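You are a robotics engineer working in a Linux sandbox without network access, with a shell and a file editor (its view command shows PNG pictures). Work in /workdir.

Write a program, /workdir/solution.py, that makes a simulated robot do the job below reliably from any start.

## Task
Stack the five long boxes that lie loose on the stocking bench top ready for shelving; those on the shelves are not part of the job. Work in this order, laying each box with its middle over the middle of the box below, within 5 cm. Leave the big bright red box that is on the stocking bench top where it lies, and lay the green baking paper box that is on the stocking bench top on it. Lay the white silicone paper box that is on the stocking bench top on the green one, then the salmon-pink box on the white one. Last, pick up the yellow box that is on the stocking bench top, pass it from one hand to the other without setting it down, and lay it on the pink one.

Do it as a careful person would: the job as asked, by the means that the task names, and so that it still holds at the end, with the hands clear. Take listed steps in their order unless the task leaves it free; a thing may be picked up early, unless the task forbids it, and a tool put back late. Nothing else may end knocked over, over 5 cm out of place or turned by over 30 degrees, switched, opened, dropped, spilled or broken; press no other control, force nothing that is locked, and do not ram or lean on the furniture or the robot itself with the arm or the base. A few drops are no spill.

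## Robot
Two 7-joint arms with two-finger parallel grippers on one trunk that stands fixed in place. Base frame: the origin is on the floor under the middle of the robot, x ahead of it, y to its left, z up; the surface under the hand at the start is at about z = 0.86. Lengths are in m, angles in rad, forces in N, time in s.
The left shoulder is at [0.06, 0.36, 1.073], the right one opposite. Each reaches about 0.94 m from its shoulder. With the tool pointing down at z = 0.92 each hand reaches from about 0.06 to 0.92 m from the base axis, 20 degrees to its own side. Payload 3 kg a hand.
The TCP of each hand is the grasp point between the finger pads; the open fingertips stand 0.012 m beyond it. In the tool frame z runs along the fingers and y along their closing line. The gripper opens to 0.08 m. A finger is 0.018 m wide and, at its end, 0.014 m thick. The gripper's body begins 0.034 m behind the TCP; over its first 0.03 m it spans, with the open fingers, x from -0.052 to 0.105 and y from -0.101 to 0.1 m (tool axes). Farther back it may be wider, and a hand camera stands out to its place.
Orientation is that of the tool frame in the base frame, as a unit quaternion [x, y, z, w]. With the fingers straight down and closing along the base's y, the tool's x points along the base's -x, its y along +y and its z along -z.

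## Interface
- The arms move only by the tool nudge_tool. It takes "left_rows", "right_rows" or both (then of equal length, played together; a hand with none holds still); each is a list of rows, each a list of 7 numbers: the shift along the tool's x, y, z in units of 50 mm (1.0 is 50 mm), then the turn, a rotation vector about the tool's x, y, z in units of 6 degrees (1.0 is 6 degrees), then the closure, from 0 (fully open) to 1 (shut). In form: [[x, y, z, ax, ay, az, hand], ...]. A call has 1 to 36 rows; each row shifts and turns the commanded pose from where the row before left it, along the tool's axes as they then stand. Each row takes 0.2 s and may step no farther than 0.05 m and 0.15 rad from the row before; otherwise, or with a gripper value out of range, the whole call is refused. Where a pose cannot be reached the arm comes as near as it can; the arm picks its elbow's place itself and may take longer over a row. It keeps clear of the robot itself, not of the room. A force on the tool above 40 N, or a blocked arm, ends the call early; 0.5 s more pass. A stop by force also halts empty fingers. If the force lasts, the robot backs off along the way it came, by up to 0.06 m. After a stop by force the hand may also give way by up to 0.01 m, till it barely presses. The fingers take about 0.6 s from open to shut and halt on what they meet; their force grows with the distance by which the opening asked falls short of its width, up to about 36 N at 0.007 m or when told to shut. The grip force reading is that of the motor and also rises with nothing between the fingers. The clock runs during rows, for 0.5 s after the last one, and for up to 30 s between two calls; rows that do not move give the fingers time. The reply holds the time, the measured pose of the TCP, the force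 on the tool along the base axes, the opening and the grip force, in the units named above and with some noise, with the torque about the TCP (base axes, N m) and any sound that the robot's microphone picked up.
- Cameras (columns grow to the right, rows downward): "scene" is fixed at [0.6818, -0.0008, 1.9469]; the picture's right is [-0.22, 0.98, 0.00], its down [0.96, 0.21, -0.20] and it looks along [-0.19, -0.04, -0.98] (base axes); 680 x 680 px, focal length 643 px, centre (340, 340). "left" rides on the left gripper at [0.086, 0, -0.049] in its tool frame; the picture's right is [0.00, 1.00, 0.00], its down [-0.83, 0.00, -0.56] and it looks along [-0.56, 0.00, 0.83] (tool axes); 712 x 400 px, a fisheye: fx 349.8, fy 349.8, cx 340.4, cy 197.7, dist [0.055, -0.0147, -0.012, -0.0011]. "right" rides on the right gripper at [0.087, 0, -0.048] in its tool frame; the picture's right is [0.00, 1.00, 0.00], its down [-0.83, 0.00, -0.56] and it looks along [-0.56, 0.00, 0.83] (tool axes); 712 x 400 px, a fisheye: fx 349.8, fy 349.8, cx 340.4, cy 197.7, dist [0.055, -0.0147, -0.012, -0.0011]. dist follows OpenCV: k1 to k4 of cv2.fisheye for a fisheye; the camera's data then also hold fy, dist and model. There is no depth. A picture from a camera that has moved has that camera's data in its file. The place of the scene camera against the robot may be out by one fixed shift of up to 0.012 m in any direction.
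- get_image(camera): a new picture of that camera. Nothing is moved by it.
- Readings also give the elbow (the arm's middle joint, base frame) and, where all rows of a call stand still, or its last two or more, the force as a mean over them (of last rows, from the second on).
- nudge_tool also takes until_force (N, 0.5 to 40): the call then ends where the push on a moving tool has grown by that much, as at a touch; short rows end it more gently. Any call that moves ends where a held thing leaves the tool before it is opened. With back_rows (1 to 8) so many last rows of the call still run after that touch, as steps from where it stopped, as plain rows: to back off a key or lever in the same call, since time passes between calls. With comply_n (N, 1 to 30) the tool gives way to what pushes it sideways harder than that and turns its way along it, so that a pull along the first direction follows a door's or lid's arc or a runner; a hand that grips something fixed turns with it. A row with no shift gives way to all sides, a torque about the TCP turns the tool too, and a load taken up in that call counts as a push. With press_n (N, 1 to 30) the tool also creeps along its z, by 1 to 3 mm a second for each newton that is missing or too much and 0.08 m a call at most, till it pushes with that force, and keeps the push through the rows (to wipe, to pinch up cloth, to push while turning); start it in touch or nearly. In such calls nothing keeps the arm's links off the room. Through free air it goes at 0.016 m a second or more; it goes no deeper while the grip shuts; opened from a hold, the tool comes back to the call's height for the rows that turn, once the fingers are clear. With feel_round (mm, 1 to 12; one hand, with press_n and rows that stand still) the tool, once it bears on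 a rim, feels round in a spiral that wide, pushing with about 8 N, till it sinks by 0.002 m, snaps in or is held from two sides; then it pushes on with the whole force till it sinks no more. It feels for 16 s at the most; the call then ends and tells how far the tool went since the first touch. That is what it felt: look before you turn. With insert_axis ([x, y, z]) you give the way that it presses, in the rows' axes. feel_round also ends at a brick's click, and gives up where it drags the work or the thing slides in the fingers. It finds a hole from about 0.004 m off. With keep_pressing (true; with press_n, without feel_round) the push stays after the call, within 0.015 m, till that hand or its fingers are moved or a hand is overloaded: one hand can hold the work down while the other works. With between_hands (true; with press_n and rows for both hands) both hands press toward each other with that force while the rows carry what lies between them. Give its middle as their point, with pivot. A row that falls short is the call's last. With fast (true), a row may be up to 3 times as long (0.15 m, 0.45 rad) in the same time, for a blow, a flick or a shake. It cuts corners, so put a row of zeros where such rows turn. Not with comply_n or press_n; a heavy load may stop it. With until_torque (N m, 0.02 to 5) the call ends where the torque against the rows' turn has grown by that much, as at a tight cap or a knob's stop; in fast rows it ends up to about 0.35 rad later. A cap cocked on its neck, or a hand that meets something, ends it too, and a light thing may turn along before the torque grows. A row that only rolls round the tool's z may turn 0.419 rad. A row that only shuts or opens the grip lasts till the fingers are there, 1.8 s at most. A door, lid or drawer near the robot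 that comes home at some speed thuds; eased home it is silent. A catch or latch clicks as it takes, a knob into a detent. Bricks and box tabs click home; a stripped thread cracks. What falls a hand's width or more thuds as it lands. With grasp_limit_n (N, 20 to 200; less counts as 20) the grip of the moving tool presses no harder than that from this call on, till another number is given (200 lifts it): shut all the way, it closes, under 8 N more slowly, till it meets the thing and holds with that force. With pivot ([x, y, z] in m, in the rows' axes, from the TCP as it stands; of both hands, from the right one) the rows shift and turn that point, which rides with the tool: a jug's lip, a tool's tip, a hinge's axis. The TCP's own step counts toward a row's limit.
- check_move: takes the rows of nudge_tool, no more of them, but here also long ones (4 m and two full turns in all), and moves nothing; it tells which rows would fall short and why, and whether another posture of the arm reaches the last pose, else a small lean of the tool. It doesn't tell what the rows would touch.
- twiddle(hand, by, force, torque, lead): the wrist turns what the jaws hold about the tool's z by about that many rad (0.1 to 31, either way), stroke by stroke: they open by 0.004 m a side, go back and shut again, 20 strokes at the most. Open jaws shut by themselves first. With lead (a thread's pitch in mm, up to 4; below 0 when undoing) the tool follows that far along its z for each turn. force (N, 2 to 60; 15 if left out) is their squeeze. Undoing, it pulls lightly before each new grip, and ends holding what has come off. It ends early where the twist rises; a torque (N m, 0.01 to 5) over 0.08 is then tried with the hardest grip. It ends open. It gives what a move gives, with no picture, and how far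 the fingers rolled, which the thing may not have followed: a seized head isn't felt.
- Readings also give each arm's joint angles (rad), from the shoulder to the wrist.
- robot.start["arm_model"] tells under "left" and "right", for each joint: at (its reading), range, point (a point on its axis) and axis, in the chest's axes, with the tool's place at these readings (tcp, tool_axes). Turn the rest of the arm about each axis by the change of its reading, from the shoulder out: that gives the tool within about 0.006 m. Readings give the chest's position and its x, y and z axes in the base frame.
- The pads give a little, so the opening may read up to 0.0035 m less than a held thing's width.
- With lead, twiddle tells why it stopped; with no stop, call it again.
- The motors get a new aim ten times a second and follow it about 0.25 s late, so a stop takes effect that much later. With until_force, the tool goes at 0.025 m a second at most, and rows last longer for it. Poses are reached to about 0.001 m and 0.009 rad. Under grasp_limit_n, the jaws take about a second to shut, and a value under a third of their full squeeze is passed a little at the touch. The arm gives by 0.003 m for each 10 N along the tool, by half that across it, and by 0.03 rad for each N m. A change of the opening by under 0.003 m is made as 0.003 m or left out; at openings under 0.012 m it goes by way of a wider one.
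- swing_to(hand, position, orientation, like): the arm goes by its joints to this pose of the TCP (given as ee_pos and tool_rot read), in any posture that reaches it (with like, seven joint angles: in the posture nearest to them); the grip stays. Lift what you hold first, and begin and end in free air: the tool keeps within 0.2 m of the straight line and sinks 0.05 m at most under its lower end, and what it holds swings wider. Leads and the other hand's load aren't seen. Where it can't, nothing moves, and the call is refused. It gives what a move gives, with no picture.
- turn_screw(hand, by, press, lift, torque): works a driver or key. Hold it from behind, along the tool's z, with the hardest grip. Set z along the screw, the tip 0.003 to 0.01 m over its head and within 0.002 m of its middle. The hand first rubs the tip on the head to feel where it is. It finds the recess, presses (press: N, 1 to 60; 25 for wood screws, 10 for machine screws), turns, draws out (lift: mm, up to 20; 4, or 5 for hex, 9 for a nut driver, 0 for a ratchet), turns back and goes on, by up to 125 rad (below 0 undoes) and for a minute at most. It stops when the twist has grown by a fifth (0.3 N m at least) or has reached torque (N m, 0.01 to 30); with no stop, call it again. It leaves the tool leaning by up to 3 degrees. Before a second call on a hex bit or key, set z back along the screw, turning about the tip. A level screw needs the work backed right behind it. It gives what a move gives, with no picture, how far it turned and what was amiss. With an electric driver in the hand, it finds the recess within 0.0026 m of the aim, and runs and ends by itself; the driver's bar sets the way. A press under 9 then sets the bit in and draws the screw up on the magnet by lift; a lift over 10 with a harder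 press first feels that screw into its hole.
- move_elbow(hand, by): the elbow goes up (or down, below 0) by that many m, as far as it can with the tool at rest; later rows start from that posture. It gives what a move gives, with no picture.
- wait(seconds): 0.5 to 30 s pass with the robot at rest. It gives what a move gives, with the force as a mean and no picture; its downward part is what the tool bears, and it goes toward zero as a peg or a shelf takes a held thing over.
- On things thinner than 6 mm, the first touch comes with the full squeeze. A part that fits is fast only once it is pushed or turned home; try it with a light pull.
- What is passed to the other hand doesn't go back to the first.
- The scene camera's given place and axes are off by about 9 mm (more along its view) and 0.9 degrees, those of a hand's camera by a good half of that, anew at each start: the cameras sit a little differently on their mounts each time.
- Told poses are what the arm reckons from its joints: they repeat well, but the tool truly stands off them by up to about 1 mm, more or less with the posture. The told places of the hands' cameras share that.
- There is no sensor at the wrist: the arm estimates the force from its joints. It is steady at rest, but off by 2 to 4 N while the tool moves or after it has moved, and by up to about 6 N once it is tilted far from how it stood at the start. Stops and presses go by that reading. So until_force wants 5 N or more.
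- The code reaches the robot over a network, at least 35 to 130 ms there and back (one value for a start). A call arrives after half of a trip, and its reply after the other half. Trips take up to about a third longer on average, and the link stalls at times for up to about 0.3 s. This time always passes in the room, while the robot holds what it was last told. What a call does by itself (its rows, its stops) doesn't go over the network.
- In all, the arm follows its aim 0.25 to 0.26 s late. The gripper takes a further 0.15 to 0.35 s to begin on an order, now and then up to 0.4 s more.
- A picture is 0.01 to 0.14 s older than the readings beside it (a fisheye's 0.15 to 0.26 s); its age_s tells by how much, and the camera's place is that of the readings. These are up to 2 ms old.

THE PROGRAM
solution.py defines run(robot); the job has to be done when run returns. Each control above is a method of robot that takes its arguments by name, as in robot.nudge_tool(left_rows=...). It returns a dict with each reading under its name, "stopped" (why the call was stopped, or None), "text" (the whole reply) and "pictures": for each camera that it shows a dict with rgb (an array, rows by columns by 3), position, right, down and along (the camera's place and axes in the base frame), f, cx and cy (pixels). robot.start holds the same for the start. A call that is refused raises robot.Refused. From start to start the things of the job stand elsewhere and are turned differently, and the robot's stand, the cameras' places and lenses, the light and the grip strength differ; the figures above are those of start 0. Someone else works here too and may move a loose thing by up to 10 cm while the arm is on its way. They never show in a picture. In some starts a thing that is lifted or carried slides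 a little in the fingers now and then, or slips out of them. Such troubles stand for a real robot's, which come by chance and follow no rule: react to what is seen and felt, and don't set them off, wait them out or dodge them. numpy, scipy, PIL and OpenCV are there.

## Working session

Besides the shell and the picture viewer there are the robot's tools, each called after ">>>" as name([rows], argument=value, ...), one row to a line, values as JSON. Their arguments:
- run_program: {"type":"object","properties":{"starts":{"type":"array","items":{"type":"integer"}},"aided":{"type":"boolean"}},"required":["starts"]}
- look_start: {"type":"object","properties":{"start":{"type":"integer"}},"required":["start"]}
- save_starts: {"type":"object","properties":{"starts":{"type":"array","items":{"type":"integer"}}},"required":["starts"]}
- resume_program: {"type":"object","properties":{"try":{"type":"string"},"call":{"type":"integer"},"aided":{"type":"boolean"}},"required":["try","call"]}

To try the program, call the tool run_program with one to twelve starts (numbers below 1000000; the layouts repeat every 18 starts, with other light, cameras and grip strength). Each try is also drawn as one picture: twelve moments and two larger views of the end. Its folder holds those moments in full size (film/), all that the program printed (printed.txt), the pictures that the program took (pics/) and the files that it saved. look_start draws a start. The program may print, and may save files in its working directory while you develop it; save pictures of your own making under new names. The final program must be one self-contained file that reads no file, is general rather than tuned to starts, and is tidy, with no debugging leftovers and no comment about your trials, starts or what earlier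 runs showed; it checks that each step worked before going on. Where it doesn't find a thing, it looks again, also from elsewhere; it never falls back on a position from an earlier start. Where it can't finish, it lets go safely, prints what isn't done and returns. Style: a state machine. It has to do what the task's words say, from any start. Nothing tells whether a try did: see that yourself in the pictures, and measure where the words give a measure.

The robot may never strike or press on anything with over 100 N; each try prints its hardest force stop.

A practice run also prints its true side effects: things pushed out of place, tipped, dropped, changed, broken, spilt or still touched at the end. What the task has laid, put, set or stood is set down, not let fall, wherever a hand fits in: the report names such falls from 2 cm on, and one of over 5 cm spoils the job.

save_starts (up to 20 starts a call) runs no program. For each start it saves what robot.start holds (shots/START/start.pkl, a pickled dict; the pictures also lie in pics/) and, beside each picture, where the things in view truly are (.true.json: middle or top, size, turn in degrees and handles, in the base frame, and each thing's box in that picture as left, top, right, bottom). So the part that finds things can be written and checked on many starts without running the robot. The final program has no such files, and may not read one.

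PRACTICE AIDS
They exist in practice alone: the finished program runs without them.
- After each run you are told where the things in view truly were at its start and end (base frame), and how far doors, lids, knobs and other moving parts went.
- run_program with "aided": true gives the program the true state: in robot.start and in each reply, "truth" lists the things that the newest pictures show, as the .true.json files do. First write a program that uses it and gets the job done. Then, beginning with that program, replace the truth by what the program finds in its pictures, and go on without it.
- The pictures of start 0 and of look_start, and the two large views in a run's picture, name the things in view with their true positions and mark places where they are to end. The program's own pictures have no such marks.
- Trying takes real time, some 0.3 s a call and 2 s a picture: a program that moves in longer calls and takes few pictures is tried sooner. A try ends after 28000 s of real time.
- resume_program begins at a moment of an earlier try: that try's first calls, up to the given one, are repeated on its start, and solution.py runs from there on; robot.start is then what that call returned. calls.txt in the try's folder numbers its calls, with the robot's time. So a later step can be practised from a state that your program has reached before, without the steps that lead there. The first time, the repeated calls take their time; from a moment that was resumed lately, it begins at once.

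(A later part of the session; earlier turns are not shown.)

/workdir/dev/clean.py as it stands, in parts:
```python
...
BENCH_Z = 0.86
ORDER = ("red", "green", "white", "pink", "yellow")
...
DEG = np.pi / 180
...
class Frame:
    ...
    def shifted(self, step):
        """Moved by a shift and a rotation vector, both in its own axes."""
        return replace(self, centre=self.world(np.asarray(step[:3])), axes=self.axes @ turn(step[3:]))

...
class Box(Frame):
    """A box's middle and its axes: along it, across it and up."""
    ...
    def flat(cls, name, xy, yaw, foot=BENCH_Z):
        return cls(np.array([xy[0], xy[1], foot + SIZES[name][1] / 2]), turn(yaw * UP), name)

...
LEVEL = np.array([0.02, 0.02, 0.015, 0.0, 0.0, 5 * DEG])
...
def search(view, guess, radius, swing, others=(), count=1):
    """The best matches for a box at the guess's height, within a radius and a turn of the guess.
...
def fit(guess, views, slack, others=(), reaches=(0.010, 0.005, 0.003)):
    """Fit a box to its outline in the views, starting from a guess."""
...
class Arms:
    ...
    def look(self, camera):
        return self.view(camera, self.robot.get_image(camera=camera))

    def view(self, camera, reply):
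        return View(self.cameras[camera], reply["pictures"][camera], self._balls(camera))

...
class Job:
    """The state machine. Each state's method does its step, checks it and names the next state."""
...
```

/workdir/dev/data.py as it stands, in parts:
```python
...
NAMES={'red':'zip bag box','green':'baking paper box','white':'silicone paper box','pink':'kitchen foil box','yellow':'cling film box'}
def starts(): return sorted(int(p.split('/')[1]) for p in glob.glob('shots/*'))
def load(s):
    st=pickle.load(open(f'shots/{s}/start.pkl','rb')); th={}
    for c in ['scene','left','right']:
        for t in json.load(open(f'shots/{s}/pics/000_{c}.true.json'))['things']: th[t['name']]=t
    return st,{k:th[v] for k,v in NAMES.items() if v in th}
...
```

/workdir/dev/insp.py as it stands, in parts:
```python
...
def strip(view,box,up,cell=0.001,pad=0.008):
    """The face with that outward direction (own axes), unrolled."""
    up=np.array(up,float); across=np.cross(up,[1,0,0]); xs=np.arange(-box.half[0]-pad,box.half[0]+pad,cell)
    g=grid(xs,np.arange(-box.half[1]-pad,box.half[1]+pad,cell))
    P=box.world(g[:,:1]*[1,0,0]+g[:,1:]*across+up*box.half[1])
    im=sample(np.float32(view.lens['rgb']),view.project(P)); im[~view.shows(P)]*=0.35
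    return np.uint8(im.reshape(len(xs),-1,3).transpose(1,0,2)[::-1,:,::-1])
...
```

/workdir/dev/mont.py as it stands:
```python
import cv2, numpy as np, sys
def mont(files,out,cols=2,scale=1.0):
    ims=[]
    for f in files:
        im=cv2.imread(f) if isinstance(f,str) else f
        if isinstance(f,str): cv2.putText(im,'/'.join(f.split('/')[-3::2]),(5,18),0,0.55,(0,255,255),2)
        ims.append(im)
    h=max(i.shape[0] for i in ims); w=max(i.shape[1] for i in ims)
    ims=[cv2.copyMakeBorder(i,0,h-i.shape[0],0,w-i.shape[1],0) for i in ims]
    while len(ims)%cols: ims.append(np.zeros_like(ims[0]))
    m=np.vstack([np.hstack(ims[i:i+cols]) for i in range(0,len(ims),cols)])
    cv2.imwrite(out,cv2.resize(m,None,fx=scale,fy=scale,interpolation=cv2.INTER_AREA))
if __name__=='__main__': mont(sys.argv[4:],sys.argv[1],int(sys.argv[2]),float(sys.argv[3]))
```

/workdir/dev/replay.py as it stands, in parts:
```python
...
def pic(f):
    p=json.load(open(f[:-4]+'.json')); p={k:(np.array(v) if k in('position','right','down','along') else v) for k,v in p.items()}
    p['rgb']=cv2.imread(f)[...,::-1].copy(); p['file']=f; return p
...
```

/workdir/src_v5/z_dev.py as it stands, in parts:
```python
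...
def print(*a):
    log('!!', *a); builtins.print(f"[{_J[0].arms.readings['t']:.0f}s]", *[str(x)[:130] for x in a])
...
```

```bash
cd /workdir && grep -v "no way to take" runs/087_start830025/log.txt | cut -c1-330 | head -42; grep -n "^class Bench" -A125 src/b_vision.py
```

```text
survey    t23 call12 cpu5.8 r(0.757,0.109,0.891,-90,0.0)e[-420,203,0,3.6,t0] g(0.435,-0.413,0.889,83,0.0)e[1,-0,0,-0.6,t0] y(0.507,0.149,0.885,-82,0.0)e[-5,4,0,0.3,t0] w(0.739,-0.341,0.885,88,0.0)e[1,-3,0,-0.1,t0] p(0.552,-0.299,0.925,86,0.0)e[-394,174,37,-4.3,t0] cam {'scene': [-4.9, -2.9, 33.2, -1.9, 0.2, 0.2], 'right': [4.2, 
plan      t23 call12 cpu1.2 green right pull c3.5 press1,0,0 by [ 0.02 -0.06  0.  ]
sight     t28 call14 cpu0.9 g(0.435,-0.413,0.889,84,0.0)e[1,-1,0,-0.4,t0]
   stop call 16 stopped in row 9 (right hand): the force on the tool changed by as much as was asked; the  at [0.4436, -0.4143, 0.9309] F [-0.4, 1.4, 3.6]
   MOVED green call 17 t 36.9 [0.434, -0.414, 0.889] 84.0 -> [0.457, -0.467, 0.889] 84.0 tilt 0 L [0.3698, 0.5801, 1.1997] R [0.4671, -0.4682, 0.9305]
pull      t40 call19 cpu0.0 g(0.458,-0.468,0.889,84,0.0)e[-1,-1,0,-0.4,t0]
verify    t41 call21 cpu0.1 g(0.459,-0.467,0.889,83,0.0)e[0,-2,0,-0.6,t0]
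plan      t41 call21 cpu2.9 green right pull c2.4 press1,0,15 by [-0.   -0.04  0.  ]
sight     t46 call23 cpu0.7 g(0.458,-0.467,0.889,83,0.0)e[0,-1,0,-0.5,t0]
   stop call 25 stopped in row 7 (right hand): the force on the tool changed by as much as was asked; the  at [0.4634, -0.4677, 0.9329] F [-0.3, 0.6, 1.7]
   MOVED green call 26 t 53.2 [0.458, -0.467, 0.889] 84.0 -> [0.458, -0.484, 0.889] 84.0 tilt 0 L [0.3701, 0.5801, 1.1997] R [0.4622, -0.4888, 0.9331]
   stop call 26 stopped in row 7 (right hand): the force on the tool passed its limit at 40 N (the reading at [0.4622, -0.4888, 0.9331] F [0.9, 1.3, 2.0]
!! Setback in pull: the green box would not be drawn aside: stopped in row 7 (right hand): the force on the tool passed its limit at 40 N (the readings are from after the stop); the commanded pose is now the measured one
   stop call 27 stopped in row 2 (right hand): the force on the tool passed its limit at 40 N (the reading at [0.4623, -0.4889, 0.9335] F [-0.9, -1.1, 1.8]
recover   t56 call28 cpu0.0 g(0.458,-0.467,0.889,83,0.0)e[17,3,0,-0.5,t0]
survey    t69 call33 cpu2.4 r(0.551,-0.310,0.891,86,0.0)e[0,0,0,-0.1,t0] g(0.459,-0.484,0.889,83,0.0)e[0,-0,0,-0.7,t0] y(0.505,0.147,0.885,-82,0.0)e[-3,2,0,0.4,t0] p(0.757,0.084,0.887,-90,0.0)e[-4,2,-1,-0.0,t0] w(0.738,-0.342,0.885,88,0.0)e[0,-2,0,0.1,t0] cam {'scene': [-3.5, -5.9, 35.1, -2.0, 0.2, 0.0], 'right': [3.9, 1.9, 4.1,
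plan      t69 call33 cpu0.2 green right stack c3.0 grip[-1.0, 0.03, 0.015, 0.08, 0.0, 0.0] goal [ 0.551 -0.31   0.951] 86 meet None
sight     t73 call35 cpu0.4 g(0.459,-0.484,0.889,83,0.0)e[-0,0,0,-0.6,t0]
grasp     t83 call42 cpu0.3 held g(0.458,-0.484,0.917,84,0.3)e[-0,-0,-1,-0.4,t0] F17.7 q[0.119, -0.154, -0.504, 2.634, -0.129, 0.646, -1.735]
aim       t88 call45 cpu0.6 held g(0.711,-0.321,0.991,86,0.3)e[1,-1,-0,-0.1,t0] F17.9 q[0.255, 0.368, -0.272, 1.754, 0.115, 1.03, -1.557]
   stop call 49 stopped in row 8 (right hand): the force on the tool changed by as much as was asked; the  at [0.5483, -0.3402, 0.9651] F [0.3, 1.0, -1.4]
lay       t99 call52 cpu0.4 g(0.551,-0.310,0.951,86,0.0)e[0,-1,0,-0.1,t0]
verify    t101 call54 cpu0.1 g(0.550,-0.309,0.951,86,0.0)e[1,0,0,0.2,t0]
plan      t101 call54 cpu0.0 white right stack c0.4 grip[-1.0, 0.0, 0.023, 0.08, 0.0, 0.0] goal [ 0.55  -0.309  1.005] 86 meet None
sight     t103 call56 cpu0.5 w(0.736,-0.339,0.885,88,0.0)e[3,-0,0,0.1,t0]
grasp     t114 call63 cpu0.3 held w(0.736,-0.340,0.917,88,0.6)e[2,-1,2,-0.1,t0] F17.4 q[0.209, 0.562, -0.206, 1.688, 0.129, 0.904, -1.581]
aim       t116 call66 cpu0.4 held w(0.709,-0.321,1.045,86,0.7)e[1,0,1,0.1,t1] F17.1 q[0.257, 0.335, -0.216, 1.689, 0.058, 1.122, -1.477]
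   stop call 67 stopped in row 9 (right hand): the held thing left the tool; the commanded pose is now the at [0.58, -0.3099, 1.0475] F [1.5, -0.3, -0.3]
!! Setback in lay: the right hand did not get there: stopped in row 9 (right hand): the held thing left the tool; the commanded pose is now the measured one
recover   t123 call69 cpu0.0 
survey    t126 call71 cpu1.6 r(0.551,-0.310,0.891,86,0.0)e[0,0,0,-0.1,t0] g(0.550,-0.309,0.951,86,0.0)e[1,0,0,0.2,t0] y(0.505,0.147,0.885,-82,0.0)e[-3,2,0,0.4,t0] p(0.757,0.084,0.887,-90,0.0)e[-4,2,-1,0.0,t0] w(0.617,-0.313,0.885,84,0.0)e[1,-0,0,0.2,t0] cam {'scene': [-3.5, -5.9, 35.1, -2.0, 0.2, 0.0], 'right': [3.9, 1.9, 4.1, 0
recover   t126 call71 cpu0.0 
survey    t126 call72 cpu1.3 r(0.551,-0.310,0.891,86,0.0)e[0,0,0,-0.1,t0] g(0.550,-0.309,0.951,86,0.0)e[1,0,0,0.2,t0] y(0.505,0.147,0.885,-82,0.0)e[-3,2,0,0.4,t0] p(0.757,0.084,0.887,-90,0.0)e[-4,2,-1,-0.0,t0] w(0.617,-0.313,0.885,84,0.0)e[1,-0,0,0.2,t0] cam {'scene': [-3.5, -5.9, 35.1, -2.0, 0.2, 0.0], 'right': [3.9, 1.9, 4.1, 
recover   t126 call72 cpu0.0 
survey    t126 call73 cpu1.4 r(0.551,-0.310,0.891,86,0.0)e[0,0,0,-0.1,t0] g(0.550,-0.309,0.951,86,0.0)e[1,0,0,0.2,t0] y(0.505,0.147,0.885,-82,0.0)e[-3,2,0,0.4,t0] p(0.757,0.084,0.887,-90,0.0)e[-4,2,-1,-0.0,t0] w(0.617,-0.313,0.885,84,0.0)e[1,-0,0,0.2,t0] cam {'scene': [-3.5, -5.9, 35.1, -2.0, 0.2, 0.0], 'right': [3.9, 1.9, 4.1, 
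recover   t126 call73 cpu0.0 
survey    t126 call74 cpu1.3 r(0.551,-0.310,0.891,86,0.0)e[0,0,0,-0.1,t0] g(0.550,-0.309,0.951,86,0.0)e[1,0,0,0.2,t0] y(0.505,0.147,0.885,-82,0.0)e[-3,2,0,0.4,t0] p(0.757,0.084,0.887,-90,0.0)e[-4,2,-1,-0.0,t0] w(0.617,-0.313,0.885,84,0.0)e[1,-0,0,0.2,t0] cam {'scene': [-3.5, -5.9, 35.1, -2.0, 0.2, 0.0], 'right': [3.9, 1.9, 4.1, 
recover   t126 call74 cpu0.0 
survey    t126 call75 cpu1.3 r(0.551,-0.310,0.891,86,0.0)e[0,0,0,-0.1,t0] g(0.550,-0.309,0.951,86,0.0)e[1,0,0,0.2,t0] y(0.505,0.147,0.885,-82,0.0)e[-3,2,0,0.4,t0] p(0.757,0.084,0.887,-90,0.0)e[-4,2,-1,-0.0,t0] w(0.617,-0.313,0.885,84,0.0)e[1,-0,0,0.2,t0] cam {'scene': [-3.5, -5.9, 35.1, -2.0, 0.2, 0.0], 'right': [3.9, 1.9, 4.1, 
recover   t126 call75 cpu0.0 
survey    t126 call76 cpu1.3 r(0.551,-0.310,0.891,86,0.0)e[0,0,0,-0.1,t0] g(0.550,-0.309,0.951,86,0.0)e[1,0,0,0.2,t0] y(0.505,0.147,0.885,-82,0.0)e[-3,2,0,0.4,t0] p(0.757,0.084,0.887,-90,0.0)e[-4,2,-1,-0.0,t0] w(0.617,-0.313,0.885,84,0.0)e[1,-0,0,0.2,t0] cam {'scene': [-3.5, -5.9, 35.1, -2.0, 0.2, 0.0], 'right': [3.9, 1.9, 4.1, 
recover   t126 call76 cpu0.0 
362:class Bench:
363-    """A map of the bench top: where it is bare, and where other things than the boxes stand."""
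364-    CELL = 0.005
365-    XS, YS = np.arange(0.15, 1.2, CELL), np.arange(-0.95, 0.9, CELL)
366-
367-    def __init__(self, view, boxes):
368-        self.eye = view.frame()[0]
369-        points = grid(self.XS, self.YS, [BENCH_Z])
370-        seen = self._image(view.shows(points))
371-        plain = view.likeness("bench", points) > 0.5
372-        bright = (view.likeness("glare", points) > 0.5) | (view.likeness("white", points) > 0.5)
373-        boxed = self._image(np.any([box.hides(self.eye, points, 0.018) for box in boxes], axis=0))
374-        bare = self._opened(self._image(plain) & seen)
375-        top = self._extent(bare | boxed, seen)
376-        free = top & (1 - self._opened(1 - (bare | boxed)))
377-        in_view = seen & top & (1 - boxed)
378-        clutter, paper = (self._opened(self._image(mask) & in_view) for mask in (~plain & ~bright, bright))
379-        self.to_edge, self.to_taken = self._distances(top), self._distances(free)
380-        self.to_clutter, self.to_paper = self._distances(1 - clutter), self._distances(1 - paper)
381-        rim, foot = (self._cardboard(view, boxes, height, top) for height in (CARTON_TOP, BENCH_Z))
382-        self.carton = self._bounds(view, rim & (self._distances(1 - foot) < CARTON_OVERHANG))
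383-
384-    def _image(self, mask):
385-        return np.uint8(mask).reshape(len(self.XS), -1)
386-
387-    @staticmethod
388-    def _opened(mask):
389-        return cv2.morphologyEx(mask, cv2.MORPH_OPEN, np.ones((3, 3), np.uint8))
390-
391-    def _distances(self, mask):
392-        """How far each cell of the mask is from the nearest one outside it."""
393-        return np.minimum(cv2.distanceTransform(np.uint8(mask), cv2.DIST_L2, 5) * self.CELL, 1.0)
394-
395-    def _extent(self, bench, seen):
396-        """All that lies beyond the bench's near edge and its right end."""
397-        votes = np.where(seen, 2.0 * bench - 1, -0.2)[self.XS < 0.8][:, self.YS < 0.3]
398-        totals = votes[::-1, ::-1].cumsum(0).cumsum(1)[::-1, ::-1]
399-        near, right = np.unravel_index(totals.argmax(), totals.shape)
400-        top = np.zeros_like(seen)
401-        top[max(near, 1):, max(right, 1):] = 1
402-        return top
403-
404-    def _cardboard(self, view, boxes, height, top):
405-        """The carton's outline as it shows in the plane at that height: the large patches of brown card.
406-
407-        What is small, or narrow and juts out in front, is another thing of the same colour.
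408-        """
409-        def patches(mask, gap):
410-            closed = cv2.morphologyEx(mask, cv2.MORPH_CLOSE, np.ones((gap, gap), np.uint8))
411-            return sorted(cv2.findContours(closed, cv2.RETR_EXTERNAL, cv2.CHAIN_APPROX_SIMPLE)[0], key=cv2.contourArea)
412-
413-        def filled(contours):
414-            return cv2.drawContours(np.zeros_like(top), contours, -1, 1, cv2.FILLED)
415-
416-        points = grid(self.XS, self.YS, [height])
417-        brown = (view.likeness("card", points) > 0.5) & view.shows(points)
418-        for box in boxes:
419-            brown &= ~box.hides(self.eye, self._on_bench(points), 0.008)
420-        found = patches(self._opened(self._image(brown) & top), 3)
421-        flaps = [patch for patch in found[:-1] if cv2.contourArea(patch) * self.CELL ** 2 > 0.004] + found[-1:]
422-        carton = filled(patches(filled(flaps), 9)[-1:])
423-        widths = carton.sum(1) * self.CELL
424-        tip, front = np.argmax(widths > 0), np.argmax(widths[2:] - widths[:-2] > 0.08) + 2
425-        if (front - tip) * self.CELL < 0.05:
426-            carton[:front] = 0
427-        return filled([cv2.convexHull(cv2.findNonZero(carton))] if found else [])
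428-
429-    def _bounds(self, view, carton):
430-        """The carton's near side and its two ends. An end that is out of view is taken to be far off."""
431-        rows, columns = np.nonzero(carton)
432-        if not len(rows):
433-            return self.XS[-1], 0.0, 0.0
434-        near, ends = self.XS[rows.min()], self.YS[[columns.min(), columns.max()]]
435-        past_ends = np.array([[near + 0.015, y, CARTON_TOP] for y in ends + [-0.025, 0.025]])
436-        return near, *(ends + ~view.shows(past_ends) * [-0.15, 0.35])
437-
438-    def _on_bench(self, points):
439-        """Where the camera's rays through the points meet the bench."""
440-        return self.eye + (points - self.eye) * ((self.eye[2] - BENCH_Z) / (self.eye[2] - points[..., 2:]))
441-
442-    def _read(self, distances, points):
443-        return sample(distances, (points[..., 1::-1] - [self.YS[0], self.XS[0]]) / self.CELL + 0.5)
444-
445-    def inland(self, points):
446-        """How far the points are from the edge of the bench."""
447-        return self._read(self.to_edge, points)
448-
449-    def room(self, points):
450-        """How far the bench is bare around the points, the five boxes apart."""
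451-        return self._read(self.to_taken, points)
452-
453-    def may_lie_on_paper(self, box):
454-        """Whether a sheet comes so near the box that it may run on under it."""
455-        return self._read(self.to_paper, box.underside()).min() < 0.05
456-
457-    def cluttered(self, points):
458-        """Which of the points may lie in one of the other things on the bench."""
459-        return self._read(self.to_clutter, self._on_bench(points)) < 0.008
460-
461-    def off_carton(self, points):
462-        """The least distance by which the points pass beside or over the open carton."""
463-        near, right, left = self.carton
464-        x, y, z = points.T
465-        return np.max([near - x, right - y, y - left, z - CARTON_TOP], axis=0).min()
```

View /workdir/runs/087_start830025/pics/004_scene.png

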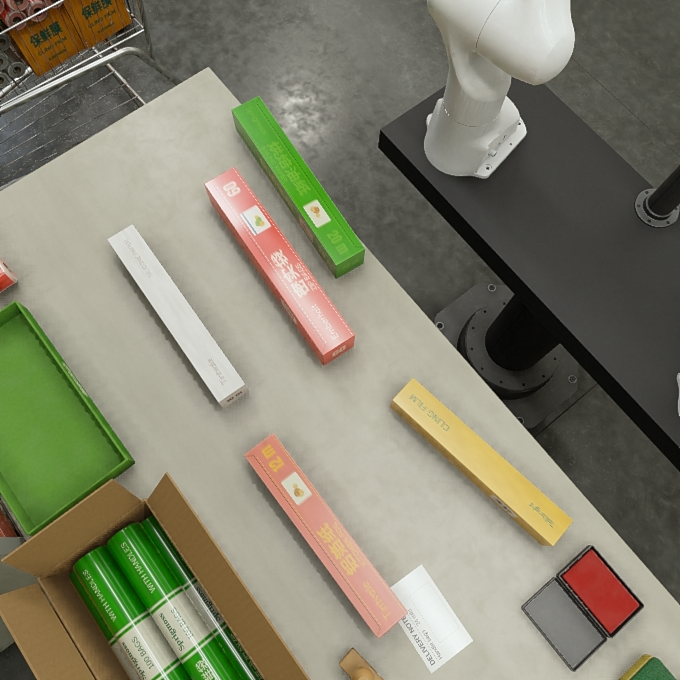

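```bash
cd /workdir && sed -n 1,360p src/b_vision.py
```

```text
# ---------------------------------------------------------------- seeing

# How far a box may be from its guess: along, across, up, roll, pitch, yaw. Zero holds it fixed.
LYING = np.array([0.02, 0.02, 0.0, 0.0, 0.0, 5 * DEG])
LEVEL = np.array([0.02, 0.02, 0.015, 0.0, 0.0, 5 * DEG])
ANYHOW = np.array([0.02, 0.02, 0.02, 0.0, 5 * DEG, 5 * DEG])
HELD = np.array([0.02, 0.005, 0.01, 0.0, 5 * DEG, 1.5 * DEG])
# How far a camera may be from its told place and axes.
SCENE_MOUNT = np.array([0.012, 0.012, 0.018, 0.9 * DEG, 0.9 * DEG, 0.9 * DEG])
HAND_MOUNT = np.array([0.004, 0.004, 0.006, 0.5 * DEG, 0.5 * DEG, 0.5 * DEG])
BANDS = {"white": "maroon", "yellow": "teal"}  # the colour of the band and the print on a box's front
# The mix of red, green and blue in which a box's outline stands out; and one for the band on its front.
EDGE_MIXES = {"red": [(1, -1, 0)], "green": [(-0.5, 1, -0.5)], "white": [(-0.3, 0, 1.3), (0.5, -0.5, 0)],
              "pink": [(1, -1, 0)], "yellow": [(0.3, 0.7, -1), (-0.5, 0, 0.5)]}


def sample(image, pixels):
    """The image's values at pixel coordinates, which come in an array of any shape."""
    flat = pixels.reshape(-1, 2).astype(np.float32) - 0.5
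    padded = np.zeros((-(-max(len(flat), 1) // 1000) * 1000, 2), np.float32)
    padded[:len(flat)] = flat
    values = cv2.remap(image, padded.reshape(-1, 1000, 2), None, cv2.INTER_LINEAR,
                       borderMode=cv2.BORDER_REPLICATE)
    values = values.reshape(-1, *image.shape[2:])[:len(flat)]
    return values.reshape(pixels.shape[:-1] + image.shape[2:])


class Camera:
    """What is learnt about a camera: its error of place and axes, and the bench's colour in it."""

    def __init__(self, name):
        self.slack = SCENE_MOUNT if name == "scene" else HAND_MOUNT
        self.error = np.zeros(6)
        self.bench = None


class View:
    """One picture, with the balls that stand for the robot's parts as they were at the time."""

    def __init__(self, camera, picture, balls):
        self.camera, self.lens, self.balls = camera, picture, balls
        self.told = Frame(np.asarray(picture["position"]),
                          np.column_stack([picture["right"], picture["down"], picture["along"]]))
        rgb = np.asarray(picture["rgb"], np.float32)
        self.size = np.array(rgb.shape[1::-1])
        smooth = cv2.GaussianBlur(rgb, (0, 0), 1.2)
        self._learn_bench(smooth)
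        self.rgb = cv2.GaussianBlur(rgb, (0, 0), 0.7) / camera.bench
        self.tone = np.log((smooth + 8) / (camera.bench + 8))

    def _learn_bench(self, image):
        """Take the commonest pale colour in the bench's plane as the bench's own."""
        points = grid(np.arange(0.45, 0.87, 0.012), np.arange(-0.55, 0.5, 0.012), [BENCH_Z])
        colours = sample(image, self.project(points[self.shows(points)]))
        pale = colours[(colours.min(1) > 0.65 * colours.max(1)) & (colours.max(1) > 90)]
        if len(pale) > 150 and len(pale) > 0.35 * len(colours):
            self.camera.bench = np.median(pale, 0)
        elif self.camera.bench is None:
            self.camera.bench = np.percentile(image.reshape(-1, 3), 70, axis=0)

    def frame(self):
        true = self.told.shifted(self.camera.error)
        return true.centre, true.axes

    def project(self, points):
        eye, axes = self.frame()
        rays = (points - eye) @ axes
        lens = self.lens
        if lens.get("model") == "fisheye":
            radius = np.hypot(rays[..., 0], rays[..., 1]) + 1e-12
            angle = np.minimum(np.arctan2(radius, rays[..., 2]), 1.3)
            scale = angle * np.polyval([*lens["dist"][::-1], 1], angle ** 2) / radius
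        else:
            scale = 1 / np.maximum(rays[..., 2], 1e-6)
        focal = [lens["f"], lens.get("fy", lens["f"])]
        return rays[..., :2] * scale[..., None] * focal + [lens["cx"], lens["cy"]]

    def shows(self, points, boxes=()):
        """Which of the points are in the picture, hidden neither by the robot nor by the boxes."""
        eye, axes = self.frame()
        pixels = self.project(points)
        far = np.linalg.norm(points - eye, axis=-1)
        rays = (points - eye) / far[..., None]
        seen = ((pixels > 3) & (pixels < self.size - 3)).all(-1) & (rays @ axes[:, 2] > 0.5)
        for *centre, radius in self.balls:
            depth = rays @ (centre - eye)
            off = np.sum((centre - eye) ** 2) - depth ** 2
            seen &= ~((off < radius ** 2) & (depth > 0) & (depth - radius < far))
        for box in boxes:
            seen &= ~box.hides(eye, points, 0.004)
        return seen

    def likeness(self, name, points):
        """How much the picture at the points looks like that box, or like the bench: 0 to 1."""
        red, green, blue = np.moveaxis(sample(self.tone, self.project(points)), -1, 0)
        warm, lemon = red - green, green - blue
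        hue, strength = np.arctan2(lemon, warm) / DEG, np.hypot(warm, lemon)
        if name == "red":
            return ramp(warm, 0.04, 0.14) * ramp(hue, 26, 16) * ramp(red, -0.45, -0.25)
        if name == "pink":
            return (ramp(warm, 0.03, 0.09) * ramp(warm, 0.85, 0.6) * ramp(red, -0.25, -0.05)
                    * ramp(warm / (strength + 1e-6), 0.15, 0.3))
        if name == "green":
            return ramp(-warm, 0.04, 0.12) * ramp(lemon, 0.0, 0.06)
        if name == "yellow":
            return ramp(lemon, 0.03, 0.12) * ramp(np.abs(hue - 80), 24, 17) * ramp(red, -0.45, -0.25)
        if name == "white":
            return ramp(blue, 0.0, 0.18) * ramp(blue - red, 0.01, 0.06) * ramp(strength, 0.25, 0.17)
        if name == "maroon":
            return ramp(warm, 0.03, 0.1) * ramp(hue, 55, 40) * ramp(red, 0.2, 0.05)
        if name == "teal":
            return ramp(blue - red, 0.05, 0.15) * ramp(-warm, 0.04, 0.12)
        if name == "card":
            return ramp(strength, 0.18, 0.28) * ramp(np.abs(hue - 62), 16, 10) * ramp(red, -0.05, -0.15)
        if name == "glare":
            return ramp(green, 0.1, 0.2) * ramp(strength, 0.25, 0.17)
        return ramp(strength, 0.13, 0.08) * ramp(green, -0.5, -0.35) * ramp(blue - red, 0.07, 0.04)

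    def contrast(self, name, inside, outside):
        """How the box's colours fall off between two sets of pixels, as a mean over the first axis."""
        change = np.mean(sample(self.rgb, inside) - sample(self.rgb, outside), axis=0)
        return np.max(change @ np.transpose(EDGE_MIXES[name]), axis=-1)

    def colour_share(self, box, others=()):
        """The share of the box's top face that shows its colour; None if too little can be judged."""
        face = box.world(grid(np.linspace(-0.95, 0.95, 30), np.linspace(-0.7, 0.7, 5), [1]) * box.half)
        seen = face[self.shows(face, others)]
        like = self.likeness(box.name, seen)
        judged = np.sum(like + (1 - like) * (1 - self.likeness("glare", seen)))
        return like.sum() / judged if judged > 0.2 * len(face) else None


def search(view, guess, radius, swing, others=(), count=1):
    """The best matches for a box at the guess's height, within a radius and a turn of the guess.

    Each comes with a score: the share of its top face that shows its colour, less what speaks
    against it. Glare, white print and the shade of a higher box speak neither for nor against.
    """
    cell = 0.004 if radius < 0.3 else 0.005
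    pad = int(0.24 / cell)
    steps = np.arange(-int(radius / cell) - pad, int(radius / cell) + pad + 1) * cell
    points = grid(guess.centre[0] + steps, guess.centre[1] + steps, [guess.top])
    seen = view.shows(points, others)
    eye = view.frame()[0]

    def chart(name):
        values = np.zeros(len(points), np.float32)
        values[seen] = view.likeness(name, points[seen])
        return values.reshape(len(steps), -1)

    def patch(corners):
        mask = np.zeros((2 * pad + 1, 2 * pad + 1), np.uint8)
        pixels = ((corners[:, :2] - guess.centre[:2]) / cell + pad)[:, ::-1]
        cv2.fillConvexPoly(mask, cv2.convexHull(np.int32(pixels * 16)), 1, shift=4)
        return mask

    def grown(mask, cells):
        return cv2.dilate(mask, np.ones((2 * cells + 1, 2 * cells + 1), np.uint8)).astype(np.float32)

    like = chart(guess.name)
    if guess.name in BANDS:
        like = np.maximum(like, chart(BANDS[guess.name]) * cv2.dilate(like, np.ones((7, 7), np.uint8)))
    unlike = (1 - like) * (1 - chart("glare")) * seen.reshape(like.shape)
    for other in others:
        if other.top > guess.top + 0.02:
            unlike[other.beside(points).reshape(like.shape) < 0.04] = 0
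    yaws = guess.yaw + np.linspace(-swing, swing, 2 * round(swing / (3 * DEG)) + 1)
    scores = []
    for yaw in yaws:
        corners = Box.flat(guess.name, guess.centre, yaw, guess.foot).corners()
        outline = patch(eye + (corners - eye) * ((eye[2] - guess.top) / (eye[2] - corners[:, 2:])))
        face, ring = grown(patch(corners), 0), grown(outline, 5) - grown(outline, 1)
        scores.append((cv2.matchTemplate(like, face - 2.0 * ring, cv2.TM_CCORR)
                       - cv2.matchTemplate(unlike, 0.6 * face, cv2.TM_CCORR)) / face.sum())
    scores = np.reshape(scores, (len(yaws), -1))
    best_yaws, scores = yaws[scores.argmax(0)], scores.max(0)
    places = guess.centre[:2] + grid(steps[pad:-pad], steps[pad:-pad])
    scores -= 0.03 * np.linalg.norm(places - guess.centre[:2], axis=1) / radius
    matches = []
    for _ in range(count):
        best = scores.argmax()
        matches.append((Box.flat(guess.name, places[best], best_yaws[best], guess.foot), float(scores[best])))
        scores[matches[-1][0].beside(places) < 0.02] = -np.inf
    return matches


@dataclass
class Outline:
    """Points of a box's edges (in its own axes) and where one view shows them."""
    view: View
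    name: str
    points: np.ndarray
    pixels: np.ndarray
    normals: np.ndarray  # outward, scaled so that a misfit of 1 is as large as the noise
    sought: np.ndarray  # all the points that were looked for

    def misfit(self, box):
        return np.sum((self.view.project(box.world(self.points)) - self.pixels) * self.normals, -1)


def edge_points(view, box, others):
    """Points on the box's visible outline: their pixels, outward normals, pixels per metre and noise.

    The white box's sides are as grey as the bench, so the rim of its top face stands in. A face
    that is seen at a grazing angle may not show its colour, so the outline lies anywhere on it.
    """
    half = box.half
    eye = box.local(view.frame()[0])
    rows = []
    for (along, first, second), a, b in product(((0, 1, 2), (1, 0, 2), (2, 0, 1)), (-1, 1), (-1, 1)):
        heights = a * eye[first] - half[first], b * eye[second] - half[second]
        on_top = second == 2 and b == 1 and heights[1] > 0
        if not (on_top if box.name == "white" else (heights[0] > 0) != (heights[1] > 0)):
            continue
        across, sign, height = (first, a, heights[1]) if heights[1] > 0 else (second, b, heights[0])
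        edge = np.zeros((int(half[along] / 0.0035), 3))
        edge[:, along] = np.linspace(-1, 1, len(edge)) * (half[along] - 0.007)
        edge[:, first], edge[:, second] = a * half[first], b * half[second]
        slant = height / np.linalg.norm(edge - eye, axis=1)
        grazing = (slant < 0.15) & (across == 2)
        edge[grazing, across] = 0.0
        rows += [[*point, *np.eye(3)[along], *(sign * np.eye(3)[across]), blur]
                 for point, blur in zip(edge, grazing * slant * half[across])]
    rows = np.reshape(rows, (-1, 10))
    points, tangents, outwards, blurs = np.hsplit(rows[view.shows(box.world(rows[:, :3]), others)], (3, 6, 9))
    pixels = view.project(box.world(points))
    tangent = view.project(box.world(points + 1e-4 * tangents)) - pixels
    normals = tangent[:, ::-1] * [1, -1] / np.linalg.norm(tangent, axis=1, keepdims=True)
    outward = view.project(box.world(points + 1e-4 * outwards)) - pixels
    normals *= np.sign(np.sum(normals * outward, 1))[:, None]
    scale = view.lens["f"] / np.linalg.norm(points - eye, axis=1)
    return points, pixels, normals, scale, 0.6 + (0.0003 + 0.6 * blurs[:, 0]) * scale


def trace(view, box, reach, others=()):
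    """Look for the box's outline in the view, up to `reach` metres from where it should be."""
    points, pixels, normals, scale, noise = edge_points(view, box, others)
    step = np.clip(reach * scale / 12, 0.25, 4.0)
    offsets = np.arange(-13, 14) * step[:, None]
    sideways, depth = grid([-1.5, 0, 1.5], [0.7, 1.7]).T[..., None, None, None]
    lines = pixels[:, None] + offsets[..., None] * normals[:, None] + sideways * normals[:, None, ::-1] * [1, -1]
    across = depth * np.maximum(step, 1.0)[:, None, None] * normals[:, None]
    drop = view.contrast(box.name, lines - across, lines + across)
    rows, peak = np.arange(len(points)), drop[:, 1:-1].argmax(1) + 1
    before, at, after = drop[rows, peak - 1], drop[rows, peak], drop[rows, peak + 1]
    shift = offsets[rows, peak] + step * (after - before) / np.maximum(4 * at - 2 * before - 2 * after, 1e-6)
    found = (at > 0.05) & (at >= before) & (at >= after)
    pixels = pixels + shift[:, None] * normals
    normals = normals / noise[:, None]
    return Outline(view, box.name, points[found], pixels[found], normals[found], points)


def adjust(guesses, outlines, slack, cameras=(), start=None, tolerance=1.0):
    """The boxes that fit the outlines best; the given cameras' errors are fitted with them."""
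    names = list(guesses)
    sigma = np.concatenate([slack] * len(names) + [camera.slack for camera in cameras])

    def unpack(x):
        parts = (x * sigma).reshape(-1, 6)
        for camera, error in zip(cameras, parts[len(names):]):
            camera.error = error
        return {name: guesses[name].shifted(part) for name, part in zip(names, parts)}

    def misfits(x):
        boxes = unpack(x)
        return np.concatenate([outline.misfit(boxes[outline.name]) for outline in outlines])

    x = np.zeros(len(sigma)) if start is None else start
    for widening in (16, 8, 4, 2, 1, 1) if start is None else (2, 1, 1):
        misfit = misfits(x)
        slopes = np.zeros((len(misfit), len(x)))
        for i in np.flatnonzero(sigma):
            slopes[:, i] = (misfits(x + 1e-3 * np.eye(len(x))[i]) - misfit) / 1e-3
        weights = 0.3 / (1 + (misfit / (tolerance * widening)) ** 2) / tolerance ** 2
        x = x - np.linalg.solve(slopes.T * weights @ slopes + np.eye(len(x)), slopes.T * weights @ misfit + x)
    return unpack(x), x


@dataclass
class Fit:
    """A box fitted to pictures, and how well they bear it out."""
    box: Box
    outlines: list
    sides: int      # points of the long edges that were found where the box puts them
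    ends: int       # the same for the edges of its ends
    support: float  # the share of such points among those looked for, the ends weighing more


def fit(guess, views, slack, others=(), reaches=(0.010, 0.005, 0.003)):
    """Fit a box to its outline in the views, starting from a guess."""
    box, x = guess, np.zeros(6)
    for reach in reaches:
        outlines = [trace(view, box, reach, others) for view in views]
        boxes, x = adjust({guess.name: guess}, outlines, slack, start=x, tolerance=reach / 0.003)
        box = boxes[guess.name]

    def tally(points):
        on_end = np.abs(points[:, 0]) > box.half[0] - 1e-6
        return np.array([np.sum(~on_end), np.sum(on_end)])

    found, sought = np.zeros((2, 2), int)
    for outline in outlines:
        found += tally(outline.points[np.abs(outline.misfit(box)) < 2.2])
        sought += tally(outline.sought)
    return Fit(box, outlines, *found, found @ [1, 4] / max(1, sought @ [1, 4]))


def find(view, guess, radius, swing, slack, others=()):
    """Search a view for a box and fit it. Returns the fit and its merit, or None and 0."""
    best, best_merit = None, 0.0
    for match, score in search(view, guess, radius, swing, others, 3 if radius > 0.3 else 1):
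        if score > 0.15:
            found = fit(match, [view], slack, others)
            for along in (-0.016, 0.016) if found.support < 0.9 else ():
                slid = fit(match.shifted([along, 0, 0, 0, 0, 0]), [view], slack, others)
                if slid.support > found.support + 0.05 and slid.ends > found.ends:
                    found = slid
            merit = score * found.support ** 2
            if found.support > 0.5 and found.sides > 30 and merit > best_merit:
                best, best_merit = found, merit
    return best, best_merit


def fit_held(guess, tcp, view):
    """How a held box has sunk and tipped in the fingers, from the picture of that hand's camera."""
    hinge = Frame(tcp, guess.axes)
    moves = grid([-0.0025, 0, 0.0025], np.arange(-0.006, 0.037, 0.003), np.arange(-14, 15, 2) * DEG)
    boxes = [hinge.shifted([0, aside, -sink, 0, tip, 0]) @ hinge.inverse() @ guess for aside, sink, tip in moves]
    rim = grid(np.linspace(-0.95, 0.95, 90), [-1, 1], [1]) * guess.half
    inside, outside = (np.array([box.world(rim + np.sign(rim) * [0, margin, 0]) for box in boxes])
                       for margin in (-0.0015, 0.0015))
    drop, seen = view.contrast(guess.name, view.project(inside)[None], view.project(outside)[None]), view.shows(outside)
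    borne_out = np.sum(np.clip(drop / 0.08, -0.4, 1) * seen, 1) / (seen.sum(1) + 6)
    doubt = 0.1 * ramp(np.abs(moves[:, 1]), 0, 0.008) + 0.12 * ramp(np.abs(moves[:, 2]), 0, 4 * DEG)
    return fit(boxes[np.argmax(borne_out - doubt)], [view], HELD, reaches=(0.002, 0.0015))


def bottom_print(view, box, face, others):
    """How clearly a long face (-1, 1: the sides, 0: the top) shows the one dark line that a box's bottom bears.

    The face is cut into twelve lengths. The line runs through the middle ones, but not through the ends.
    """
    normal = np.array([0.0, face, 1 - abs(face)])
    along, across = np.hsplit(grid(np.linspace(-0.9, 0.9, 180) * box.half[0], np.arange(-0.022, 0.023, 0.002)), 2)
    points = box.world(along * [1, 0, 0] + across * np.cross(normal, [1, 0, 0]) + box.half[1] * normal)
    brightness = np.log(sample(view.rgb, view.project(points)).max(1) + 0.05).reshape(12, -1, 23).mean(1)
    seen = view.shows(points, others).reshape(12, -1).mean(1) > 0.9
    ends = [end for end in (0, -1) if seen[end]]
    if ends:
        brightness -= brightness[ends].mean(0)
    bands = (brightness[:, 2:] + brightness[:, 1:-1] + brightness[:, :-2]) / 3
    darker = (np.minimum(bands[:, :-10], bands[:, 10:]) - bands[:, 5:-5]) * seen[:, None]
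    return np.sort(darker[2:-2], axis=0)[2].max()


CARTON_TOP = BENCH_Z + 0.175  # the tips of an open carton's flaps
CARTON_OVERHANG = 0.05        # how far those stand out over its walls
```

```bash
cd /workdir && sed -n 466,620p src/b_vision.py; cat dev/base.py dev/data.py | head -80; ls shots | wc -l
```

```text
import numpy as np, pickle
from scipy.spatial.transform import Rotation as Rot

def pose(r, h):
    return np.array(r[h+'_ee_pos']), Rot.from_quat(r[h+'_tool_rot']).as_matrix()
def down(yaw, tilt=0.0):
    x=np.array([np.cos(yaw),np.sin(yaw),0]); z=np.array([0,0,-1.0])
    return np.column_stack([x,np.cross(z,x),z])@Rot.from_rotvec([0,tilt,0]).as_matrix()
def rows(p0,R0,p1,R1,g,step=0.04,turn=0.13,n=None):
    w=Rot.from_matrix(R0.T@R1).as_rotvec()
    n=n or max(1,int(np.ceil(max(np.linalg.norm(p1-p0)/step,np.linalg.norm(w)/turn))))
    out=[];R=R0
    for i in range(n):
        out.append([float(v) for v in [*(R.T@(p1-p0)/n/0.05),*(w/n/np.radians(6)),g]])
        R=R@Rot.from_rotvec(w/n).as_matrix()
    return out
class Bot:
    def __init__(s,robot):
        s.robot=robot; s.r=robot.start; s.g={'left':0.,'right':0.}; s.truth={}; s.note(s.r)
    def note(s,r):
        if 'left_ee_pos' in r: s.r=r
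        t=r.get('truth')
        if t:
            for x in (t if isinstance(t,list) else t.get('things',[])): s.truth[x['name']]=x
        return r
    def move(s,h,p,R,step=0.04,**kw):
        p0,R0=pose(s.r,h)
        rr=rows(p0,R0,np.array(p,float),R,s.g[h],step)
        for i in range(0,len(rr),36):
            r=s.note(s.robot.nudge_tool(**{h+'_rows':rr[i:i+36]},**kw))
        p1,R1=pose(r,h)
        print('move',h,np.round(p,3),'err',np.round((p1-p)*1000,1),round(np.degrees(Rot.from_matrix(R1.T@R).magnitude()),2),r['stopped'],'F',r[h+'_contact_force'],'T',r[h+'_ft_torque'],'w',r[h+'_gripper_width'],r[h+'_grasp_force'],'q',r[h+'_joint angles'],'t',r['t'])
        return r
    def grip(s,h,g,**kw):
        s.g[h]=g
        r=s.note(s.robot.nudge_tool(**{h+'_rows':[[0,0,0,0,0,0,g]]*3},**kw))
        print('grip',h,g,r[h+'_ee_pos'],'w',r[h+'_gripper_width'],r[h+'_grasp_force'],'F',r[h+'_contact_force'],'t',r['t'])
        return r
    def weigh(s,h):
        r=s.note(s.robot.wait(seconds=1)); print('weigh',h,r[h+'_contact_force'],r[h+'_ft_torque'],r[h+'_gripper_width'],r[h+'_grasp_force']); return r
    def look(s,c):
        return s.note(s.robot.get_image(camera=c))
import json,pickle,glob,numpy as np
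NAMES={'red':'zip bag box','green':'baking paper box','white':'silicone paper box','pink':'kitchen foil box','yellow':'cling film box'}
def starts(): return sorted(int(p.split('/')[1]) for p in glob.glob('shots/*'))
def load(s):
    st=pickle.load(open(f'shots/{s}/start.pkl','rb')); th={}
    for c in ['scene','left','right']:
        for t in json.load(open(f'shots/{s}/pics/000_{c}.true.json'))['things']: th[t['name']]=t
    return st,{k:th[v] for k,v in NAMES.items() if v in th}
def proj(p,X):
    d=X-p['position']; x,y,z=d@p['right'],d@p['down'],d@p['along']
    if 'dist' in p:
        r=np.hypot(x,y); t=np.arctan2(r,z); k=p['dist']; td=t*(1+k[0]*t**2+k[1]*t**4+k[2]*t**6+k[3]*t**8)
        return np.stack([p['f']*td*x/r+p['cx'],p['fy']*td*y/r+p['cy']],-1)
    return np.stack([p['f']*x/z+p['cx'],p['f']*y/z+p['cy']],-1)
98
```

```bash
cd /workdir && cat dev/t_carton5.py | head -60; echo ------; cat dev/replay.py | head -60; echo -----; cat runs/087_start830025/pics/004_scene.json | head -c 700; nproc; ls -d runs/* | wc -l; ls runs/*/pics/004_scene.png | wc -l
```

```text
import sys; sys.path.insert(0,'dev')
from data import *
exec(open('dev/clean.py').read())
ims=[]
for s in map(int,sys.argv[1:]):
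    st,th=load(s); job=Job(type('R',(),{'start':st})); v=job.arms.view('scene',st)
    truth={n:Box.flat(n,t['centre'],t['yaw']*DEG) for n,t in th.items()}
    job.boxes=dict(truth); job.first_places=dict(truth); job.untouched=set(truth)
    job.calibrate([v,*job.first_views],0.06); b=Bench(v,job.boxes.values())
    P=grid(Bench.XS,Bench.YS,[CARTON_TOP]); brown=(v.likeness('card',P)>0.5); sh=v.shows(P)
    im=np.ascontiguousarray(v.lens['rgb'][...,::-1]).copy()
    for u,k in zip(v.project(P[brown]),sh[brown]): cv2.circle(im,tuple(np.int32(u).tolist()),0,(255,0,0) if k else (0,255,255),-1)
    near,r,l=b.carton
    u=v.project(np.array([[near,r,CARTON_TOP],[near,min(l,0.6),CARTON_TOP]])); cv2.line(im,*[tuple(np.int32(x).tolist()) for x in u],(0,0,255),1)
    ims.append(im)
cv2.imwrite('dev/a.png',np.hstack(ims))
------
"""Replay a try's calls into the current code, up to a call; keeps the job and all views."""
import sys,glob,json,pickle; sys.path.insert(0,'/workdir/dev')
from mont import mont
from data import NAMES
exec(open('/workdir/dev/clean.py').read())
class Halt(BaseException): pass
def folder(n): return glob.glob(f'/workdir/runs/{int(n):03d}_*' if isinstance(n,int) else f'/workdir/runs/{int(n.split(":")[0]):03d}_start{n.split(":")[1]}')[0]
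def pic(f):
    p=json.load(open(f[:-4]+'.json')); p={k:(np.array(v) if k in('position','right','down','along') else v) for k,v in p.items()}
    p['rgb']=cv2.imread(f)[...,::-1].copy(); p['file']=f; return p
def load_calls(n):
    d=folder(n); calls=pickle.load(open(d+'/calls.pkl','rb'))
    files=sorted((f for f in glob.glob(d+'/pics/*.png')),key=lambda f:int(f.split('/')[-1].split('_')[0]))
    first=[f for f in files if '/000_' in f]; rest=[f for f in files if '/000_' not in f]
    calls[0][2]['pictures']={f.split('_')[-1][:-4]:pic(f) for f in first}
    for k,kw,r in calls:
        if k=='get_image' and rest: f=rest.pop(0); assert kw['camera'] in f; r['file']=f
    return calls
class Fake:
    class Refused(Exception): pass
    def __init__(s,n,upto): s.calls=load_calls(n); s.start=s.calls[0][2]; s.i=0; s.upto=upto; s.truth={}; s.note(s.start)
    def note(s,r):
        for t in r.get('truth') or []:
            for n,m in NAMES.items():
                if t['name']==m: s.truth[n]=t
    def __getattr__(s,k):
        def f(**kw):
            s.i+=1
            if s.i>s.upto or s.i>=len(s.calls): raise Halt('limit')
            kk,kkw,r=s.calls[s.i]
            if kk!=k or set(kw)!=set(kkw) or kw.get('camera')!=kkw.get('camera'): raise Halt(f'mismatch at {s.i}: {k} {kk}')
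            if 'file' in r: r['pictures']={kw['camera']:pic(r['file'])}
            s.note(r); return r
        return f
def replay(n,upto):
    fake=Fake(n,upto); job=Job(fake); job.views={}; look=job.arms.look
    def spy(c):
        v=look(c); job.views[fake.i]=v; return v
    job.arms.look=spy; job.fake=fake
    try: job.run()
    except Halt as h: print('halt:',h)
    return job
def tbox(calls,i,n):
    for k,kw,r in calls[i::-1]:
        for t in r.get('truth') or []:
            if t['name']==NAMES[n]: return Box(np.array(t['centre']),turn(t['yaw']*DEG*UP),n),t['tilt']
def job_at(calls,i,like=None):
    """The job as it stood when call i (a picture) was made, and that view."""
    job=Job(type('R',(),{'start':calls[0][2]})); r=calls[i][2]
    job.arms.readings=next(c[2] for c in calls[i::-1] if 't' in c[2]); st=r.get('state')
    if st:
        job.boxes={n:Box(c,a,n) for n,(c,a) in st['boxes'].items()}; job.hand=st['hand']; job.held=st['held'] and Box(*st['held'])
        for n,(e,b) in st['cams'].items(): job.arms.cameras[n].error=e; job.arms.cameras[n].bench=b
    elif like: job.arms.cameras=like.arms.cameras
    cam=calls[i][1]['camera']
    return job,job.arms.view(cam,{'pictures':{cam:pic(r['file'])}})
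def draw(view,fits=(),boxes=(),mask=False):
    im=np.ascontiguousarray(view.lens['rgb'][...,::-1]).copy()
    if mask:
        P=grid(np.arange(0,1.3,.01),np.arange(-1,1,.01),[0.9]); s=view.shows(P)
-----
{"position": [0.7461, 0.1108, 1.8809], "right": [-0.7869, 0.617, 0.0], "down": [0.5826, 0.743, -0.3295], "along": [-0.2033, -0.2593, -0.9441], "f": 610.3, "cx": 340.0, "cy": 340.0, "age_s": 0.106}2
325
279
```

```bash
cd /workdir && cat > dev/firsts.py <<'E'
"""The first pictures of every try, one try for each start number."""
import sys; sys.path.insert(0,'/workdir/dev')
from replay import *
import data, os
TRUE={}
for s in data.starts():
    if s%18 not in TRUE or len(TRUE[s%18])<5:
        th={}
        for c in ['scene','left','right']:
            for t in json.load(open(f'/workdir/shots/{s}/pics/000_{c}.true.json'))['things']: th[t['name']]=t
        TRUE.setdefault(s%18,{}).update({n:Box.flat(n,th[m]['centre'],th[m]['yaw']*DEG) for n,m in NAMES.items() if m in th})
def dataset():
    dirs={}; donors={}
    for d in sorted(glob.glob('/workdir/runs/*')):
        n=int(d.split('start')[1])
        if all(os.path.exists(f'{d}/pics/{f}.png') for f in ('000_left','004_scene','005_right','006_left')) and open(d+'/calls.txt').readline().strip().endswith('nudge_tool') and int(d.split('/')[-1][:3])>=20:
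            if n not in dirs: dirs[n]=d
            if os.path.exists(d+'/calls.pkl'):
                c=pickle.load(open(d+'/calls.pkl','rb'))
                if c[0][2]['t']==0 and c[3][0]=='get_image': donors[n%18]=c[:6]
    return dirs,donors
def first_job(d,donors):
    n=int(d.split('start')[1]); c=donors[n%18]
    st=dict(c[0][2]); st['pictures']={k:pic(f'{d}/pics/000_{k}.png') for k in ('scene','left','right')}
    job=Job(type('R',(),{'start':st})); job.arms.readings=c[2][2]
    files={'scene':'004_scene','right':'005_right','left':'006_left'}
    job.arms.look=lambda cam: job.arms.view(cam,{'pictures':{cam:pic(f'{d}/pics/{files[cam]}.png')}})
    return job,TRUE[n%18]
E
cat > dev/t_ident.py <<'E'
from firsts import *
from multiprocessing import Pool
cv2.setNumThreads(1)
dirs,donors=dataset()
def one(item):
    n,d=item; job,T=first_job(d,donors); v=job.arms.look('scene'); out={}
    for name in ORDER:
        guess=Box.flat(name,(0.6,-0.08),0.0); rows=[]
        for match,score in search(v,guess,0.7,90*DEG,(),3):
            f=fit(match,[v],LEVEL)
            for along in (-0.016,0.016) if f.support<0.9 else ():
                s=fit(match.shifted([along,0,0,0,0,0]),[v],LEVEL)
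                if s.support>f.support+0.05 and s.ends>f.ends: f=s
            who=min(T,key=lambda k:np.linalg.norm(T[k].centre-f.box.centre)); who=who if np.linalg.norm(T[who].centre-f.box.centre)<0.07 else '-'
            rows.append((who,score,f.support,f.sides,f.ends,f.box.foot-BENCH_Z))
        out[name]=rows
    return n,out
if __name__=='__main__':
    print(len(dirs),len(donors),{k:len(v) for k,v in TRUE.items() if len(v)<5})
    with Pool(2) as p: res=dict(p.map(one,list(dirs.items()),4))
    pickle.dump(res,open('/workdir/dev/ident.pkl','wb'))
E
cd dev && time OMP_NUM_THREADS=1 OPENBLAS_NUM_THREADS=1 python3 t_ident.py && python3 - <<'E'
import pickle,numpy as np
res=pickle.load(open('ident.pkl','rb'))
for name in ('red','pink','green','white','yellow'):
    rows=[]
    for n,o in res.items():
        m=lambda r: r[1]*r[2]**2*(r[1]>0.15)*(r[2]>0.5)*(r[3]>30)
        good=max([r for r in o[name] if r[0]==name],key=m,default=None); bad=max([r for r in o[name] if r[0]!=name],key=m,default=None)
        rows.append(((m(good) if good else 0)-(m(bad) if bad else 0),n,good,bad))
    rows.sort(key=lambda r:r[0]); print(name,np.round(np.percentile([r[0] for r in rows],[0,2,5,25,50]),2))
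    f=lambda r: r and (r[0],*[round(float(x),2) for x in r[1:3]],int(r[3]),int(r[4]),round(float(r[5]),3))
    for r in rows[:6 if name in('red','pink') else 3]: print('  ',round(r[0],2),r[1],f(r[2]),f(r[3]))
E
```

```text
221 18 {}multiprocessing.pool.RemoteTraceback: 
"""
Traceback (most recent call last):
  File "/workdir/dev/t_ident.py", line 6, in one
    n,d=item; job,T=first_job(d,donors); v=job.arms.look('scene'); out={}
                    ~~~~~~~~~^^^^^^^^^^
  File "/workdir/dev/firsts.py", line 28, in first_job
    return job,TRUE[n%18]
               ~~~~^^^^^^
KeyError: 13
"""

The above exception was the direct cause of the following exception:

Traceback (most recent call last):
  File "/workdir/dev/t_ident.py", line 20, in <module>
    with Pool(2) as p: res=dict(p.map(one,list(dirs.items()),4))
                                ~~~~~^^^^^^^^^^^^^^^^^^^^^^^^^^
KeyError: 13

real	0m5.969s
user	0m4.707s
sys	0m0.719s
```

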